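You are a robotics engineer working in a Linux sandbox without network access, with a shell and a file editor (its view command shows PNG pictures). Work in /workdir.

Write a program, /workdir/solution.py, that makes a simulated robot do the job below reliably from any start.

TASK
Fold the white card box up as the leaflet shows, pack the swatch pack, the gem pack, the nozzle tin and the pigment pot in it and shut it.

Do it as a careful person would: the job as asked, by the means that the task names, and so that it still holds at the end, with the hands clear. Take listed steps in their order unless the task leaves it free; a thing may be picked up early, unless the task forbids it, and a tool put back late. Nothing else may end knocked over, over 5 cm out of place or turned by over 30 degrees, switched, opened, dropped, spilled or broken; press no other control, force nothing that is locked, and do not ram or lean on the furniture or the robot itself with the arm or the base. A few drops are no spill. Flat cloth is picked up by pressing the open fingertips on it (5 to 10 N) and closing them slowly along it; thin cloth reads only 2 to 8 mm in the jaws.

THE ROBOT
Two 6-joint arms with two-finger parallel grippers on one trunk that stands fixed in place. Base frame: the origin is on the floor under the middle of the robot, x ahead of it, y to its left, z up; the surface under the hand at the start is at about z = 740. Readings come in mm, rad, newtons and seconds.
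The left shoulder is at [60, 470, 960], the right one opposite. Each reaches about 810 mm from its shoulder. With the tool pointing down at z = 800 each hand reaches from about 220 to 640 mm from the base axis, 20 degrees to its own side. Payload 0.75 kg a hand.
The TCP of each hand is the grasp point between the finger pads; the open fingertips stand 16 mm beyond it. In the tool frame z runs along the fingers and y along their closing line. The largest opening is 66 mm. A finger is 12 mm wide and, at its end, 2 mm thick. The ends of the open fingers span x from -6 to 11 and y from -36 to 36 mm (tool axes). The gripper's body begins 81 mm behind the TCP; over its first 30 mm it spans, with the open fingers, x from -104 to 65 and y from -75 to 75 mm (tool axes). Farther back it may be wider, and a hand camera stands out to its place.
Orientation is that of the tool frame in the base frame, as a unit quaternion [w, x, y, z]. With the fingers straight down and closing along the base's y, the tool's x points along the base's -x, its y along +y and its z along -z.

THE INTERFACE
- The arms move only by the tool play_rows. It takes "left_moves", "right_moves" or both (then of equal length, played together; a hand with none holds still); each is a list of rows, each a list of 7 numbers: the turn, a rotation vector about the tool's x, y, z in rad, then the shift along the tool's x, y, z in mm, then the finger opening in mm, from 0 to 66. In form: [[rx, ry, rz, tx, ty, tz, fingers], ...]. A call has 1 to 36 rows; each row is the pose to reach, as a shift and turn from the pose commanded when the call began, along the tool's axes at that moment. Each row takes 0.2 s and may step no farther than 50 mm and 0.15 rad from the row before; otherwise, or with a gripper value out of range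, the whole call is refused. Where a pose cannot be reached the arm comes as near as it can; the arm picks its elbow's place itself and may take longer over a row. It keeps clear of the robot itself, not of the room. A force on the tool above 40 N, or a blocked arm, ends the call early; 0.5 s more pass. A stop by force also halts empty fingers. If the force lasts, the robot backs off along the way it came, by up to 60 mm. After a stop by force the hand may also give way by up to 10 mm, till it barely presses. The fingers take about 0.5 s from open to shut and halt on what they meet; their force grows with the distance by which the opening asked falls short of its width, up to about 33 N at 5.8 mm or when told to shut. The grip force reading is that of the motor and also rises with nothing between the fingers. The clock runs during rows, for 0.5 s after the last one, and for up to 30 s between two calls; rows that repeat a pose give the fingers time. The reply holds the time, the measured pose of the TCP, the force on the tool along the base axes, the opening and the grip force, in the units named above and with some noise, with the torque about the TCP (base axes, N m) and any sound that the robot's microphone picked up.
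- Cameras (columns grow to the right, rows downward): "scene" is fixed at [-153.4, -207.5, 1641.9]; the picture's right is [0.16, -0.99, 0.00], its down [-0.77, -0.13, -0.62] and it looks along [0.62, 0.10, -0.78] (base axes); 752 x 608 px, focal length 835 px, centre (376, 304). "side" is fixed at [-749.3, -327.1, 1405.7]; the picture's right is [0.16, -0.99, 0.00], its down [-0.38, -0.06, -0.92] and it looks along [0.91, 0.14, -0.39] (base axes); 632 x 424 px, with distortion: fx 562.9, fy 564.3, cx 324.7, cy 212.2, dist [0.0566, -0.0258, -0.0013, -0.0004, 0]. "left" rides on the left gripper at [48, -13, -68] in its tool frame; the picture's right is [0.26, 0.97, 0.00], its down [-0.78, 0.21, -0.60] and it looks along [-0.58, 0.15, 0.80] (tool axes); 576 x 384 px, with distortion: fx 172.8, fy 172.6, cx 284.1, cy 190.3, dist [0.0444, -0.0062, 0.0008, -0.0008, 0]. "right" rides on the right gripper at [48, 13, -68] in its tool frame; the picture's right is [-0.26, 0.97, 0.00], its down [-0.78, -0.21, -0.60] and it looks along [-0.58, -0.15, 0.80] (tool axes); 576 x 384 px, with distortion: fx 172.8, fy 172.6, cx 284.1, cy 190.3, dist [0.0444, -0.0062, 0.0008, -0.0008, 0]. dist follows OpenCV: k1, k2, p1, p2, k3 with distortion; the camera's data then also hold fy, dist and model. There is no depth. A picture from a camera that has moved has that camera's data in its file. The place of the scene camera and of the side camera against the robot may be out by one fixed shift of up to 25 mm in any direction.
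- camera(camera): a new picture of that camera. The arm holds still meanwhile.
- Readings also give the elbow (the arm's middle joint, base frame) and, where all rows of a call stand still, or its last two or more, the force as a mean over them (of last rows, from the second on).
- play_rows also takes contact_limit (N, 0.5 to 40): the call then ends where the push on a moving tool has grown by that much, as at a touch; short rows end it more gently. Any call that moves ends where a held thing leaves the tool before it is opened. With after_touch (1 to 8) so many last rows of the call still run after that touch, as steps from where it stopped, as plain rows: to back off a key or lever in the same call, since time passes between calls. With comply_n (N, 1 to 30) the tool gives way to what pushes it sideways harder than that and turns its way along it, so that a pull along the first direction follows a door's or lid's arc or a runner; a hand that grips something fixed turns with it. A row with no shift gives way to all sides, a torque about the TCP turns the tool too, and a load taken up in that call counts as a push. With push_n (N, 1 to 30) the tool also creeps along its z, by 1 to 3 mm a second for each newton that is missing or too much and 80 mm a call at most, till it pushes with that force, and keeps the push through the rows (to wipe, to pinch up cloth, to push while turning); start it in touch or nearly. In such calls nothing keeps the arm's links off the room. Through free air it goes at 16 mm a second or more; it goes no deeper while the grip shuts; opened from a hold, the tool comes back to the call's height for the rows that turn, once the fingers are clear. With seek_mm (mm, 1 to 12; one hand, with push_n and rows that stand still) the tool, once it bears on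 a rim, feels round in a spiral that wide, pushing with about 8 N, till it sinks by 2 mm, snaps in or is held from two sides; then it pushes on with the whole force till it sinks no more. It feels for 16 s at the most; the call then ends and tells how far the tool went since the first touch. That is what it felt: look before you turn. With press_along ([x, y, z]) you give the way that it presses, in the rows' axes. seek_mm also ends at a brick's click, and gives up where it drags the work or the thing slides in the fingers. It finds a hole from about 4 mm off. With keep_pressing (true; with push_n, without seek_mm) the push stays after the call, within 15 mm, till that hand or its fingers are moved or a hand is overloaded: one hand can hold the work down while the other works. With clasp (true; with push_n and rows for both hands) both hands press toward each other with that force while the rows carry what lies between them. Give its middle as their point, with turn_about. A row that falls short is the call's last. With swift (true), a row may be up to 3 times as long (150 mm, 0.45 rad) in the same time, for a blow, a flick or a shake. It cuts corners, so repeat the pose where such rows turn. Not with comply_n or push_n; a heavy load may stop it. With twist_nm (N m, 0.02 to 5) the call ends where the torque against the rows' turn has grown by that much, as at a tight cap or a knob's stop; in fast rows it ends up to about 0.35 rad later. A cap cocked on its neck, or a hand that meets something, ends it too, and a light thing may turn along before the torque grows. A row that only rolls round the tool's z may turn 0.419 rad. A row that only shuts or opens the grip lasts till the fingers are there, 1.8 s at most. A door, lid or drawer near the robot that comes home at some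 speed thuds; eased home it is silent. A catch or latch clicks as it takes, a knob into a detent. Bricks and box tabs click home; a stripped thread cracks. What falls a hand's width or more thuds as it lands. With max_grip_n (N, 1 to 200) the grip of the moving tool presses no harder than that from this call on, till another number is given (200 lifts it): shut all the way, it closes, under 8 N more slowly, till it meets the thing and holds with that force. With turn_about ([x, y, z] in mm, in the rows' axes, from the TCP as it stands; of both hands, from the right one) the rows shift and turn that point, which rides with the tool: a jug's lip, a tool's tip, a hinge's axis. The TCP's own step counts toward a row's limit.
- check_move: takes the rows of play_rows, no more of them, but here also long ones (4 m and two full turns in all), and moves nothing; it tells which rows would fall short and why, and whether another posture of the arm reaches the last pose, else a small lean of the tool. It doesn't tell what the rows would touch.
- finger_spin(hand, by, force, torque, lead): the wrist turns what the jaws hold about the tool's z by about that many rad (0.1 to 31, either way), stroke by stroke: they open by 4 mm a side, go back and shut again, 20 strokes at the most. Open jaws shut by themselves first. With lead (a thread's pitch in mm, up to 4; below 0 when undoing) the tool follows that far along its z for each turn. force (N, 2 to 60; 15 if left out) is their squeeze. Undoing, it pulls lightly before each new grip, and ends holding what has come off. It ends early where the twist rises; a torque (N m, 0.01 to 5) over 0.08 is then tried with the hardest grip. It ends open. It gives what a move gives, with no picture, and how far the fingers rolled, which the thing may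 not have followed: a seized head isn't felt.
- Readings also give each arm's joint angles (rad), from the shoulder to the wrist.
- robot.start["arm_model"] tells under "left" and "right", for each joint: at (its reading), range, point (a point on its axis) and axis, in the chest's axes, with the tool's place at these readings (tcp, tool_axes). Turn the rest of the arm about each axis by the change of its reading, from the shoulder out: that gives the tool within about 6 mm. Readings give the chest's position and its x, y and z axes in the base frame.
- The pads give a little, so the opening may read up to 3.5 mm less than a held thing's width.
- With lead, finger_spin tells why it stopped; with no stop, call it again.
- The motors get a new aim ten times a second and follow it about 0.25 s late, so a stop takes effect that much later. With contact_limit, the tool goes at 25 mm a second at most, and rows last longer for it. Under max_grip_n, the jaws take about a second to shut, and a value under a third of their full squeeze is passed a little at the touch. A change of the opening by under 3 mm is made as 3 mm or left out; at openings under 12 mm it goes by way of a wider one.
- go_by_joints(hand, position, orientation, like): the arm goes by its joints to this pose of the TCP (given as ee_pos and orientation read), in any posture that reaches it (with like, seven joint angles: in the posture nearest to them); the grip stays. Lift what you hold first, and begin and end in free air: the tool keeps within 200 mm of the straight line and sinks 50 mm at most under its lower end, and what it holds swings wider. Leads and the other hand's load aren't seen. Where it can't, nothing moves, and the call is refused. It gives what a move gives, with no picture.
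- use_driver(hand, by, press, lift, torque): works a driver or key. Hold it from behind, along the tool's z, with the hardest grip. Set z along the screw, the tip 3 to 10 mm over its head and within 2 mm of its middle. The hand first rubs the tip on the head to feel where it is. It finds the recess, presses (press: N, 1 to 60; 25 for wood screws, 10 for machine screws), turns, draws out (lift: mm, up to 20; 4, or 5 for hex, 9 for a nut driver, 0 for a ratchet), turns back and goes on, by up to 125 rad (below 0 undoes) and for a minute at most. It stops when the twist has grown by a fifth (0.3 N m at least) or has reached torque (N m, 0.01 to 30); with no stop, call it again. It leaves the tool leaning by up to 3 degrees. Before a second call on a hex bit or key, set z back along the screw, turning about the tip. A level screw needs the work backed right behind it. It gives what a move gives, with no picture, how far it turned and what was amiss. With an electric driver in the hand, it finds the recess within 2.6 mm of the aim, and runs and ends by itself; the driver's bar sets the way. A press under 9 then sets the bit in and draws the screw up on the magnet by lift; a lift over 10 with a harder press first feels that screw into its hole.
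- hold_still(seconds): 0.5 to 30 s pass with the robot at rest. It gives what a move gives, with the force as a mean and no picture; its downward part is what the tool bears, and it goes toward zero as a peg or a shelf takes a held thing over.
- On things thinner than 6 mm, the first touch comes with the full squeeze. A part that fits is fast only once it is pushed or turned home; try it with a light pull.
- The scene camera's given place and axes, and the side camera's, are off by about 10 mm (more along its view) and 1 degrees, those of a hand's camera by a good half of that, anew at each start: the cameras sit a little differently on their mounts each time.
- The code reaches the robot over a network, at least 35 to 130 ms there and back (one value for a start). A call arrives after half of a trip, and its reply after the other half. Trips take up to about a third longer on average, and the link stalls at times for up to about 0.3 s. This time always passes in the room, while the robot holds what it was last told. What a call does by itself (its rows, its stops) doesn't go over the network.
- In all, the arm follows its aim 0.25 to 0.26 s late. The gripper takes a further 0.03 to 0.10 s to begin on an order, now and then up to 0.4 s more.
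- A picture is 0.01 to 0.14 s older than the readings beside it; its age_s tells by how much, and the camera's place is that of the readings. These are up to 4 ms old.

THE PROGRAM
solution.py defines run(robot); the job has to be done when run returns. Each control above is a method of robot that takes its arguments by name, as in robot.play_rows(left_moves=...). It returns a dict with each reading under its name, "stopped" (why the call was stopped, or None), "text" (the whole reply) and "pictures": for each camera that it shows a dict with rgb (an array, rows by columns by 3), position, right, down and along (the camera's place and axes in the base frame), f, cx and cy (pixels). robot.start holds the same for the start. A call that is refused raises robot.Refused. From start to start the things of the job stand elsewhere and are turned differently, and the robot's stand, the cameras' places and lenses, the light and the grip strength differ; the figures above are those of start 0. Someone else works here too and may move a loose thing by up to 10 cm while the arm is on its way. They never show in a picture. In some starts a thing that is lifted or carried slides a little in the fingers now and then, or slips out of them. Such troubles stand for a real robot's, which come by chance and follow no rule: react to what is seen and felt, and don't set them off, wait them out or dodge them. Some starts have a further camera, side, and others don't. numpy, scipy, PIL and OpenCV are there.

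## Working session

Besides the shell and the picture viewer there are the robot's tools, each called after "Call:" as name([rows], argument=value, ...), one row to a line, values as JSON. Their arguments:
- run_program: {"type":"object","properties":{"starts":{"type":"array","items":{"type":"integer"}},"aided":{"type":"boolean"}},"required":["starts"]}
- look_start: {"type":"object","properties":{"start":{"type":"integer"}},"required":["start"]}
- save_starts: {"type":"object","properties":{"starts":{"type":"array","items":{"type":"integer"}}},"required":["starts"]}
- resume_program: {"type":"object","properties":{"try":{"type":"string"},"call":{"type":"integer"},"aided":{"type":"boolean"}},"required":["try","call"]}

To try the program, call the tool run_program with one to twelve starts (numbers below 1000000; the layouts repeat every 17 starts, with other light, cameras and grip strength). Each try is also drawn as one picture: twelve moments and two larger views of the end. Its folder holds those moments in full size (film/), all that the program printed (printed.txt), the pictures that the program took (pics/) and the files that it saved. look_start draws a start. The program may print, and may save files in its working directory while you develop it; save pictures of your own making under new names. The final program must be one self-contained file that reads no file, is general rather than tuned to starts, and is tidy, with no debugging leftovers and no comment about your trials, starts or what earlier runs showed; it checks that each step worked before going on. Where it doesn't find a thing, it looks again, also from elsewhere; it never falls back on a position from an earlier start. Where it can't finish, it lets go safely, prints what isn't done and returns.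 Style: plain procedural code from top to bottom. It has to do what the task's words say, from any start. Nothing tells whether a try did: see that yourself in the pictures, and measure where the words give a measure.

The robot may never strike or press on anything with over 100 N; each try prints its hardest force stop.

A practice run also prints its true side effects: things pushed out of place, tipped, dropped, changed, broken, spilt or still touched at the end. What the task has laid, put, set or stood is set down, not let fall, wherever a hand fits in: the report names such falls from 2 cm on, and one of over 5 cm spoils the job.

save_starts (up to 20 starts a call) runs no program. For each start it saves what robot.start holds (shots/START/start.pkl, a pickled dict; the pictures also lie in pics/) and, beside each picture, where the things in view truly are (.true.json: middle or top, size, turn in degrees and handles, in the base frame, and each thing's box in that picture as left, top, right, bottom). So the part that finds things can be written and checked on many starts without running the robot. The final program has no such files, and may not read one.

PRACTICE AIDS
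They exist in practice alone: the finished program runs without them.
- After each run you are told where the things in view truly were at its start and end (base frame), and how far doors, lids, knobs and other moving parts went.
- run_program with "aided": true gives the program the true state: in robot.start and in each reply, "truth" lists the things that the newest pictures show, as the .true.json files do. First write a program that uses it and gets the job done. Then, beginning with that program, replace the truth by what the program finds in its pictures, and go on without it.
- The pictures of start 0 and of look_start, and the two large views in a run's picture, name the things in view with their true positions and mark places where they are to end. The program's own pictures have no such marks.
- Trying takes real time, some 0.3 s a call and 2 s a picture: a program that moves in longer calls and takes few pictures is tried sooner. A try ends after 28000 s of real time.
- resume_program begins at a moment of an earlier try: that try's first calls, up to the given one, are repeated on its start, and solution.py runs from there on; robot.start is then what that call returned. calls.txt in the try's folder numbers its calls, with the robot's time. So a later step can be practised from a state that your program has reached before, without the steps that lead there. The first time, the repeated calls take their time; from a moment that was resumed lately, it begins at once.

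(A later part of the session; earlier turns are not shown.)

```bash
                 for k in [-1] for h in SIDE for a in [o for o in found[0] if o.hand == h][:12] for b in [o for o in found[-1] if o.hand != h][:12]]
        score, *pair = min(pairs, key=lambda p: p[0], default=[99])
        if score < 50:
            return pair, places
    raise Trouble('no way fits to slide the box')


def slide_leg(goal):
    """Press the fingertips on the box and slide it toward a pose."""
    hands, places = plan_slide(goal)
    clear_way(places + [places[-1] + (toward(goal) - toward(places[-1])) * f for f in np.linspace(0, 1, 6)], 40)
    if len(hands) == 1:
        park(OTHER[hands[0].hand])
    else:
        park(hands[1].hand)
    for o in hands:
        press(o, 5)
    start = {o.hand: where(o.hand)[:3, 3] - aimed(o.hand)[:3, 3] for o in hands}
    rows = int(max(np.linalg.norm(o.T[2, :3, 3] - o.T[1, :3, 3]) for o in hands) / 6) + 1
    play({o.hand: [joints_for(o.hand, shift(-UP) @ A @ dpose(dlog(inv(A) @ T) * (k + 1) / rows))
                   for A, T in zip(o.T[1:], o.T[2:]) for k in range(rows)] for o in hands})
    play({h: [joints_for(h, shift((miss - where(h)[:3, 3] + aimed(h)[:3, 3]) * [1, 1, 0]) @ aimed(h))] for h, miss in start.items()}, ramp=3)
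    moved = box_pose(places[-1]) @ inv(S.B)
    S.items.update({name: moved @ S.items[name] for name in S.packed})
    S.B = moved @ S.B
    for o in hands:
        lift_off(o.hand)


def slide(goal, near=7.0):
    persist(lambda: np.hypot(*toward(goal)[:2]) < near and abs(toward(goal)[2]) < 0.05, lambda: slide_leg(goal), {}, 'the box does not slide into place', 8)


def feasible(plan, place):
    """Whether a step could be planned with the box at a pose, with some room to spare."""
    kept = S.B, S.items
    S.B, S.items, S.slack = box_pose(place), {}, 5.0
    try:
        return bool(plan())
    except Trouble:
        return False
    finally:
        (S.B, S.items), S.slack = kept, 0.0


def fitted(plan):
    """Plan a step, first sliding the box to where the arms can do it if need be."""
    clear_way([place_of(S.B)], 25)
    try:
        return plan()
    except Trouble:
        places = standing_places()
    for _ in range(30):
        if places and feasible(plan, places[0]):
            slide(places[0])
            clear_way([place_of(S.B)], 45)
            break
        places = [x for x in places if np.linalg.norm((x - places[0])[:3] / [14, 20, 0.13]) > 1]
    return plan()


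def persist(done, action, ranges, failure, tries=4):
    """Repeat an action, and unless `ranges` is None a look at the box, till it is done."""
    for _ in range(tries):
        if done():
            return
        try:
            action()
            S.trusted = False
            if ranges is None:
                continue
        except (Trouble, S.robot.Refused) as trouble:
            print('Trying again:', trouble)
            let_go()
        look(ranges)
    if not done():
        raise Trouble(failure)
E
cat > src/fold.py <<'E'

# ---------------------------------------------------------------- folding

TILTS = (-40, -30, -20, -10, 0, 10, 20, 30, 40)
FRONT = ('front wall', 'wall top', 'inner wall')
SIDES = ('right side', 'left side')
WINGS = ('right lid wing', 'left lid wing')
EARS = ('right front ear', 'left front ear', 'right back ear', 'left back ear')
ROLL = [(85, 130, 25, 30), (85, 70, 25, 30), (30, 80, 32, 60), (-5, 81, 36, 60), (-24, 75, 36, 48), (-28, 64, 24, 42), (-29, 54, 14, 40),
        (-30, 42, 8, 38), (-26, 30, 4, 32), (-18, 20, 0, 23), (-11, 14, 0, 14)]


def pinned(F, way, pin, roll, width):
    """The tool pose with the inner fingertip on the card, `pin` mm inside of a crease, and the hand rolled inward."""
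    tilt, flip, w = way
    return F @ on_tip(stance(tilt, -roll, flip), [-pin, w, CARD / 2 - 1], -flip * width / 2)


def plan_pin(name, rows):
    """A posture for rows of (pin, roll, opening) at a crease."""
    F, options = crease_frame(name), []
    for way in product(TILTS, (1, -1), (0, -18, 18)):
        poses = [shift(UP) @ pinned(F, way, *row) for row in rows]
        widths = [row[2] for row in rows[:1] + rows]
        options += [option(h, [shift(70 * UP) @ poses[0]] + poses, widths, abs(way[0]) / 100 + abs(way[2]) / 150, way=way) for h in SIDE]
    return best(options, np.concatenate([raised_dots(without=family([name])), room_dots()]), 'fold the ' + name)


def pin_down(name, rows):
    """Press the inner fingertip down by a crease; gives the hand and its pose for any (pin, roll, opening)."""
    o = fitted(lambda: plan_pin(name, rows))
    F = crease_frame(name)
    park(OTHER[o.hand])
    press(o, 17)
    return o.hand, lambda *row: pinned(F, o.way, *row)


def nip_up(name, passes):
    """Raise a panel with one hand: one fingertip pins the crease, the other finger nips the edge, and the hand rolls."""
    length = PANELS[name].length
    wide = min(length + 10, 66)
    h, at = pin_down(name, [(5, -3, wide), (3, 24, length), (3, 46, length - 12)])
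    for k in range(passes):
        move(h, at(3, -3 * (k == 0), length * np.cos(np.radians(S.ang[name]))), 4, 0, max_grip_n=11)
        move(h, aimed(h))
        width = S.reading[h + '_grip_width']
        move(h, [at(3, roll, max(width - 2, 10)) for roll in (15, 30, 46)], 5)
        wait(2)
        S.ang[name] = 0.55 * (S.ang[name] + 49)
        S.arm[h].push = -9 * UP
        move(h, [at(3, 30, (width + wide) / 2), at(3, 15, wide), at(3, 0, wide)], 7, [(width + wide) / 2, wide, wide])
        S.arm[h].push = -17 * UP
    lift_off(h)


def lay_over(name, top):
    """Pin the card well inside of a raised panel and close the jaws, which lays the panel over toward the angle `top`."""
    length = PANELS[name].length
    pin = min(60 - length * np.cos(np.radians(S.ang[name])), length + 5)
    roll = np.interp(top, [90, 130], [6, 26 + 9 * (pin < 40)])
    r = np.radians(roll)
    a = min(np.radians(top), np.pi / 2 + r + np.arcsin(min(pin * np.cos(r) / length, 1)))
    end = (1.5 + pin * np.sin(a) - 1.5 * np.cos(a)) / np.sin(a - r)
    rows = [(pin, 0, 66), (pin, roll / 2, max(59, end)), (pin, roll, max(47, end)), (pin, roll, (max(47, end) + end) / 2), (pin, roll, end)]
    h, at = pin_down(name, rows)
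    move(h, [at(*row) for row in rows[1:]], 3, [row[2] - 1.5 for row in rows[1:]], max_grip_n=200 if top > 100 else 7)
    wait(3)
    lean(h, -6 * UP)
    move(h, [at(*row) for row in rows[-2::-1]], 5, [row[2] for row in rows[-2::-1]])
    S.ang[name] = max(0.58 * np.degrees(a), S.ang[name])
    lift_off(h)


def stand_up(name, least, top):
    """Work a panel till it stays at the angle `least` or more."""
    def work():
        if S.ang[name] < 53:
            nip_up(name, 3 if S.ang[name] < 20 else 2 if S.ang[name] < 38 else 1)
        else:
            lay_over(name, top)
    persist(lambda: S.ang[name] >= least, work, {name: (0, 125)}, 'the %s does not stay up' % name, 7)


def plan_held(names, options, shapes, what):
    """How one hand may take panels through a row of shapes while the other holds the base down."""
    swept = [raised_dots(a) for a in shapes]
    workers = ranked(options, [np.concatenate([raised_dots(a, without=names), room_dots()]) for a in shapes], swept)
    spots = BASE_SPOTS * bool(workers)
    around = np.unique(np.concatenate(swept + [room_dots()]).round(), axis=0)
    return best_pair(workers, ranked(holds(spots, (60, 26), frames(S.B, S.ang)[names[0]][:3, 3]), around), what)


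def hold_for(worker, holder):
    """Put the holding hand down on the base and bring the working hand to its start."""
    park(worker.hand)
    press(holder, 15)
    travel(worker.hand, worker.T[0], worker.width[0])
    arrive(worker, 3)
    return worker.hand, worker


def plan_ear(name):
    F = crease_frame(name)
    out, inward = F[:3, 0], unit(F[:3, 2] * [1, 1, 0])
    G = pose(np.array([-inward, np.cross(UP, -inward), UP]).T, apply(F, [0, -27 * np.sign(F[2, 1]), 0]) + 7 * UP)
    sense = np.sign(out @ G[:3, 1])
    steps = np.r_[S.ang[name], S.ang[name], np.linspace(S.ang[name], 164, 9)]
    a = np.radians(steps)
    clear = np.r_[22, 22, 3 + 5 * np.abs(np.sin(a[2:]))]
    ahead, inside = 42 * np.cos(a) + clear * np.sin(a), 42 * np.sin(a) - clear * np.cos(a)
    path = list(zip(-inside, sense * ahead, np.r_[70, np.zeros(len(steps) - 1)], np.interp(steps, [90, 160], [0, -12])))
    options = [option(h, [G @ pose(stance(-sense * tilt, slant + more, flip), p) @ shift(-TIP - [0, flip * 23, 0]) for *p, more in path],
                      46, abs(tilt - 25) / 40 + abs(slant - 5) / 30)
               for h, tilt, slant, flip in product(SIDE, (15, 20, 25, 30, 35), (0, 5, 10), (1, -1))]
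    return plan_held([name, PANELS[name].parent], options, [{name: a} for a in steps], 'fold the ' + name)


def fold_ear(name):
    """Swing an ear in with the pad of one finger, low down so that the side wall stays upright."""
    h, o = hold_for(*fitted(lambda: plan_ear(name)))
    move(h, o.T[1:], 5)
    wait(3)
    move(h, o.T[9:4:-1], 8)
    S.ang[name] = 85
    S.ang[PANELS[name].parent] = min(S.ang[PANELS[name].parent], 80)
    lift_off(h)
    lift_off(OTHER[h])


def sweeps(F, rows, places, tilts=TILTS):
    """Ways to take a fingertip along rows of (x, z, slant, opening, finger: 1 outer, -1 inner) in the frame of a crease."""
    return [option(h, [F @ on_tip(stance(tilt, slant, flip), [x, w, z], finger * flip * wide / 2) for x, z, slant, wide, finger in rows],
                   [r[3] for r in rows], abs(tilt) / 60 + abs(w) / 150) for h, tilt, flip, w in product(SIDE, tilts, (1, -1), places)]


def plan_front():
    F, now = crease_frame('front wall'), tuple(S.ang[n] for n in FRONT)
    later = [(7, 2, 16), (15, 5, 19), (26, 9, 22), (38, 12, 24), (55, 12, 24), (75, 12, 24), (90, 12, 24)]
    shapes = [dict(zip(FRONT, np.maximum(a, now))) for a in [now] * 3 + later]
    edges = [apply(inv(F) @ frames(S.B, {**S.ang, **a})['inner wall'], [50.6, 0, 0])[[0, 2]] for a in shapes]
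    tips = [(edges[0][0] + 10, 70), (edges[0][0] + 10, 1.5)] + [(x - 4, max(z - 13, 1.5)) for x, z in edges[2:7]] + [(36, 72), (16, 72), (-4, 72)]
    options = sweeps(F, [(x, z, 12 if k < 7 else 5, 66 if k < 7 else 50, 1) for k, (x, z) in enumerate(tips)], (-10, 0, 10))
    return plan_held(FRONT, options, shapes, 'raise the front wall')


def raise_front():
    """Get a finger under the creased inner wall and push the front upright with it."""
    if S.ang['inner wall'] < 10:
        return nip_up('inner wall', 1)
    h, o = hold_for(*fitted(plan_front))
    move(h, o.T[1:], 4, o.width[1:])
    wait(3)
    move(h, [o.T[7], shift(35 * S.B[:3, 0]) @ o.T[7]], 10, 66)
    S.ang.update(zip(FRONT, (45, 1, 19)))
    lift_off(h, 50)
    lift_off(OTHER[h])


def plan_lock():
    """One hand's roll and pinch of the front, the other's hold on the base meanwhile, and its press on the wall's top."""
    F = crease_frame('front wall')
    around = np.concatenate([raised_dots(without=FRONT + EARS[:2]), room_dots()])
    rolls = ranked(sweeps(F, [r + (-1,) for r in ROLL], (-35, -20, 20, 35), (-30, -20, -10, 10, 20, 30)), around)
    presses = []
    for w, way, tilt, roll in product((-62, -48, 48, 62), range(0, 360, 20), (10, 20, 30, 40), (0, 90, 180, 270)):
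        R = rz(np.radians(way)) @ stance(tilt, 0, 1) @ rz(np.radians(roll))
        if abs(R[0, 0]) > 0.75 and (roll % 180 or R[0, 0] * R[2, 0] > 0):
            T = S.B @ on_tip(R, [70.5, w, 58.5])
            presses += [option(h, [shift(40 * UP) @ T, T], 0, tilt / 60) for h in SIDE]
    ends = [option(o.hand, o.T[-1:], 10, score=o.score, whole=o) for o in rolls]
    end, push = best_pair(ends, ranked(presses, room_dots()), 'lock the front wall', 3)
    holders = ranked(holds(BASE_SPOTS, (60, 26), F[:3, 3]), np.concatenate([raised_dots(dict(zip(FRONT, (85, 15, 80)))), room_dots()]))
    return end.whole, best_pair([end.whole], holders, 'roll the front wall')[1], push


def lock_front():
    """Roll the inner wall down over the ears, pinch it to the front wall and press on the wall's top till the tabs click."""
    roll, holder, push = fitted(plan_lock)
    h, g = roll.hand, push.hand
    park(h)
    press(holder, 15)
    travel(h, roll.T[0], 30)
    move(h, roll.T[1], 15)
    settle(h)
    S.clicks = 0
    move(h, roll.T[2:5], 4, roll.width[2:5])
    S.arm[h].push = -4 * UP
    move(h, roll.T[5:], 4, roll.width[5:])
    set_grip(h, 0)
    wait(3)
    lean(h, -12 * UP)
    lean(h, -5 * UP)
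    S.ang.update(zip(FRONT, (90, 58, 121)))
    lift_off(g)
    travel(g, push.T[0], 0)
    arrive(push)
    move(g, shift(-UP) @ push.T[1], 2.5)
    for force, pinch in ((20, 10), (27, 6)):
        if S.clicks < 2:
            lean(g, -force * UP)
            set_grip(h, 0, pinch)
            wait(2)
    lift_off(g)
    lean(h, 0 * UP)
    set_grip(h, 30)
    lift_off(h)
    if S.clicks < 2:
        S.ang.update(zip(FRONT, (55, 33, 68)))
        raise Trouble('the tabs did not click')
    S.ang.update({**dict(zip(FRONT, (89.5, 86, 93))), **dict.fromkeys(SIDES + EARS[:2], 89.0)})
    S.fast = set(FRONT + SIDES + EARS[:2])


def lid_shape(total):
    back = min(0.62 * total, 90)
    return {'back wall': back, 'lid': total - back}


def plan_raise():
    totals, options = [0, 0, 12, 25, 40, 55, 67, 78], []
    shapes = [lid_shape(t) for t in totals]
    for h, (wing, s), along, flip in product(SIDE, zip(WINGS, (1, -1)), (-15, 0), (1, -1)):
        spots = [apply(frames(S.B, {**S.ang, **a})[wing], [24, s * along, 0]) for a in shapes]
        turns = [S.B[:3, :3] @ ry(np.radians(max(0.3 * t, t - 48))) @ rz(s * np.pi / 2) @ stance(0, -3, flip) for t in totals]
        poses = [pose(R, p - R @ TIP) for R, p in zip(turns, spots)]
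        options.append(option(h, [shift(60 * UP) @ poses[0]] + poses[1:], [30, 30] + [3] * 6))
    return plan_held(('base',) + WINGS, options, shapes, 'raise the lid')


def raise_lid():
    """Take the lid by a wing and lift it, so that it stays well off the table."""
    h, o = hold_for(*fitted(lambda: (plan_shut(22), plan_raise()))[1])
    move(h, o.T[1], 3)
    set_grip(h, 0)
    move(h, o.T[2:], 8)
    wait(3)
    move(h, o.T[[6, 5, 4]], 10)
    set_grip(h, 30)
    move(h, o.T[4] @ shift(-60 * UP), 12)
    S.ang.update({'back wall': 22, 'lid': 0.1})
    lift_off(OTHER[h])


def astride(slope, bend, on_lid, on_flap):
    """Place, tilt and opening that put one fingertip on the lid and the other on its flap (box frame), so far from their corner."""
    F = frames(np.eye(4), {**S.ang, 'back wall': 90, 'lid': 90 - slope, 'lid flap': bend})
    a, b = apply(F['lid'], [PANELS['lid'].length - on_lid, 0, -1.5]), apply(F['lid flap'], [on_flap, 0, -1.5])
    tilt, width = max(np.arctan2(a[2] - b[2], b[0] - a[0]), 0.22), np.linalg.norm(b - a)
    return b - width / 2 * ry(tilt)[:, 0], np.degrees(tilt), width


def plan_shut(now):
    """One hand's push on the lid from the angle `now`, the other's hold on the front wall meanwhile, and its tuck of the flap."""
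    path = [(now, 170, 34), (now, 170, 34), (now, 125, 34), (55, 120, 6), (75, 110, 0), (95, 75, 0), (115, 55, 0), (130, 55, 0), (143, 55, 0)]
    shapes = [lid_shape(t) if t > now else {'back wall': now - S.ang['lid']} for t, _, _ in path]
    spots = [apply(frames(S.B, {**S.ang, **a})['lid'], [r, 0, -1.5 - gap]) for a, (_, r, gap) in zip(shapes, path)]
    spots = [spots[0] + 100 * UP] + spots[1:] + list(apply(S.B, [(-70, 0, 95), (-98, 0, 68), (-92, 0, 43), (-81.6, 0, 43)]))
    shapes += shapes[-1:] * 4
    options, holders, tucks = [], [], []
    for h, tilt, flip in product(SIDE, (45, 55), (1, -1)):
        turns = [S.B[:3, :3] @ ry(-np.radians(tilt if k < 5 else 55)) @ rz(np.pi / 2) @ stance(0, 0, flip) for k in range(len(spots))]
        options.append(option(h, [pose(R, p - R @ TIP) for R, p in zip(turns, spots)], [0] * 10 + [25, 50, 50]))
    pushers = ranked(options, [np.concatenate([raised_dots(a, without=('lid', 'lid flap', 'back wall')), room_dots()]) for a in shapes],
                     [raised_dots(a) for a in shapes])
    for h, way, flip in product(SIDE, (-20, 0, 20), (1, -1)):
        T = S.B @ on_tip(rz(np.radians(way)) @ stance(0, 40, flip), [74, 0, 56.5])
        holders.append(option(h, [shift(50 * UP) @ T, T], 0, abs(way) / 40))
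    push, hold = best_pair(pushers, ranked(holders, room_dots()), 'shut the lid')
    rest = S.ang['lid flap']
    rows = [astride(*r) for r in ((44, rest, 18, 36), (32, rest, 18, 36), (31, 90, 18, 36), (28, 108, 18, 35), (19, 108, 18, 34), (13.5, 106, 18, 27))]
    for slope, tilt, width in ((13, 30, 36), (12, 13, 24), (5, 13, 8), (-0.5, 13, 4)):
        rear = apply(frames(np.eye(4), {**S.ang, 'back wall': 90, 'lid': 90 - slope})['lid'], [125, 0, -1.5])
        rows.append((rear + width / 2 * ry(np.radians(tilt))[:, 0], tilt, width))
    for flip, tilt in product((1, -1), (-15, 0, 15)):
        poses = [S.B @ pose(stance(tilt, t, flip), p - stance(tilt, t, flip) @ TIP) for p, t, _ in rows]
        tucks.append(option(hold.hand, [poses[0] @ shift(-40 * UP)] + poses, [r[2] for r in rows[:1] + rows], abs(tilt) / 20))
    return push, hold, best_pair(ranked(tucks, room_dots()), [option(push.hand, push.T[8:9], 0, score=0)], 'tuck the flap')[0]


def shut_lid():
    """One hand pushes the lid over and then backs the box; the other holds the front wall, then tucks the flap in and presses the lid home."""
    push, hold, tuck = fitted(lambda: plan_shut(S.ang['back wall'] + S.ang['lid']))
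    h, g, ahead = push.hand, hold.hand, S.B[:3, 0]
    park(h)
    press(hold, 18)
    travel(h, push.T[0], 0)
    move(h, push.T[1:6], 10)
    move(h, push.T[6:9], 6)
    S.ang.update({'back wall': 55, 'lid': 30})
    S.arm[g].push = np.zeros(3)
    move(g, [shift(8 * UP) @ hold.T[1], shift(45 * ahead + 25 * UP) @ hold.T[1], shift(45 * ahead) @ tuck.T[0], tuck.T[0]], 14, [0, 0, 50, tuck.width[0]])
    settle(g)
    move(g, tuck.T[1:3], 4, tuck.width[1:3])
    move(h, push.T[9:12], 10, push.width[9:12])
    move(h, push.T[12], 3)
    for k, force in enumerate((3, 5, 5, 5, 2, 0, 0, 0), 3):
        S.arm[h].push, S.arm[g].push = force * ahead, -force * ahead
        play({h: [S.arm[h].aim]})
        move(g, tuck.T[k], 3, tuck.width[k])
    wait(4)
    S.ang.update({'back wall': 88, 'lid': 92, 'lid flap': 87})
    move(h, push.T[[11, 10]], 10)
    lift_off(g, 90)
    lift_off(h)
E
cat > src/job.py <<'E'

# ---------------------------------------------------------------- the job

def find_everything():
    for h in SIDE:
        anchor(h, PARK)
    for aside in (0.0, 0.12, -0.12):
        try:
            survey(aside)
            break
        except Trouble as trouble:
            print('Looking again:', trouble)
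    else:
        raise Trouble('the cameras do not show the flat box')
    for name in ITEMS:
        if name not in S.items:
            seek_item(name)


def centre_blank():
    """Slide the blank between the arms and finish the calibration there."""
    def calibrate_here():
        S.views = [v for v in S.views if v.place == 0]
        S.places = [S.places[0], place_of(S.B)]
        sight_in(4)
        S.pics = []
    places = standing_places()
    if not places:
        raise Trouble('there is no room to fold the box')
    slide(places[0], 12)
    persist(lambda: not S.pics, calibrate_here, None, 'the arms cannot be calibrated', 3)


def fold_sides():
    for name in SIDES:
        stand_up(name, 76, 141)


def fold_ears():
    for name in EARS:
        persist(lambda: S.ang[name] > 72, lambda: fold_ear(name), {name: (-30, 130), PANELS[name].parent: (50, 100)}, 'the %s does not stay in' % name)


def fold_front():
    persist(lambda: S.ang['front wall'] > 28, raise_front, {'front wall': (0, 70), 'inner wall': (0, 45)}, 'the front wall does not stay up', 6)
    for _ in range(4):
        for name in SIDES:
            persist(lambda: S.ang[name] > 77, lambda: lay_over(name, 93), {name: (50, 100)}, 'the %s does not stay up' % name)
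        try:
            lock_front()
            return look()
        except (Trouble, S.robot.Refused) as trouble:
            print('Trying again:', trouble)
            let_go()
            look({'front wall': (20, 95), 'wall top': (0, 92), 'inner wall': (10, 125)}, least=2)
    raise Trouble('the front wall does not lock')


def fold_lid():
    for name in WINGS:
        stand_up(name, 85, 162)
    stand_up('lid flap', 56, 105)
    persist(lambda: S.ang['back wall'] + S.ang['lid'] > 14, raise_lid, {'back wall': (0, 60)}, 'the lid does not stay up')


def pack_items():
    for name in ITEMS:
        persist(lambda: name in S.packed, lambda: pack(name), None, 'the %s is not in the box' % name, 6)


def shut_box():
    persist(lambda: S.ang['back wall'] + S.ang['lid'] > 176, shut_lid, {'back wall': (10, 95), 'lid': (0, 100)}, 'the lid does not stay shut', 3)


STEPS = [('find the box and the items', find_everything), ('bring the box within reach', centre_blank), ('fold up the sides', fold_sides),
         ('fold in the ears', fold_ears), ('fold and lock the front wall', fold_front), ('fold the wings, the flap and the lid', fold_lid),
         ('pack the four items', pack_items), ('shut the box', shut_box)]


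def run(robot):
    begin(robot)
    for k, (_, step) in enumerate(STEPS):
        try:
            step()
        except (Trouble, robot.Refused) as trouble:
            let_go()
            print('Stopped: %s. Not done: %s.' % (trouble, '; '.join(what for what, _ in STEPS[k:])))
            return
    for h in SIDE:
        park(h)
    print('The box is folded, packed and shut.')
E
cat > mk.sh <<'E'
#!/bin/bash
cd /workdir; cat src/{kin,ctl,box,vis,see,find,plan,look,task,fold,job}.py ${1:+src/dev.py} $1 > solution.py; python3 -m py_compile solution.py
E
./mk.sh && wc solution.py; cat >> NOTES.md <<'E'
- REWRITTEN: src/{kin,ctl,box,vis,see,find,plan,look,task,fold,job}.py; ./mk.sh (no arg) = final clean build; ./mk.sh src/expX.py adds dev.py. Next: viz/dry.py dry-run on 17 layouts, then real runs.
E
```

```text
 1795 12123 83496 solution.py
```

```bash
cd /workdir && ls src viz && wc -l src/*.py && cat mk.sh
```

```text
src:
box.py
ctl.py
dev.py
exp1.py
exp2.py
exp3.py
exp4.py
exp5.py
exp6.py
exp7.py
exp8.py
exp9.py
expc.py
find.py
fold.py
job.py
kin.py
look.py
plan.py
see.py
task.py
vis.py

viz:
a.png
an1.py
b.png
blank_tex.png
bundle.py
cal.py
cal2.py
carve.py
common.py
data.py
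fake.py
feas.py
fing.pkl
fing.py
flat.py
half.pkl
leaf5.png
leaf8.png
lg.py
mont.py
scene0.png
scene1.png
scene2.png
servo.py
show.py
st.py
t.py
tfind.py
top.py
tsee.py
   97 src/box.py
  172 src/ctl.py
   62 src/dev.py
   38 src/exp1.py
   44 src/exp2.py
   30 src/exp3.py
   19 src/exp4.py
   17 src/exp5.py
   20 src/exp6.py
   13 src/exp7.py
    8 src/exp8.py
    7 src/exp9.py
   19 src/expc.py
  139 src/find.py
  304 src/fold.py
   91 src/job.py
  153 src/kin.py
  105 src/look.py
  214 src/plan.py
  125 src/see.py
  294 src/task.py
  101 src/vis.py
 2072 total
#!/bin/bash
cd /workdir; cat src/{kin,ctl,box,vis,see,find,plan,look,task,fold,job}.py ${1:+src/dev.py} $1 > solution.py; python3 -m py_compile solution.py
```

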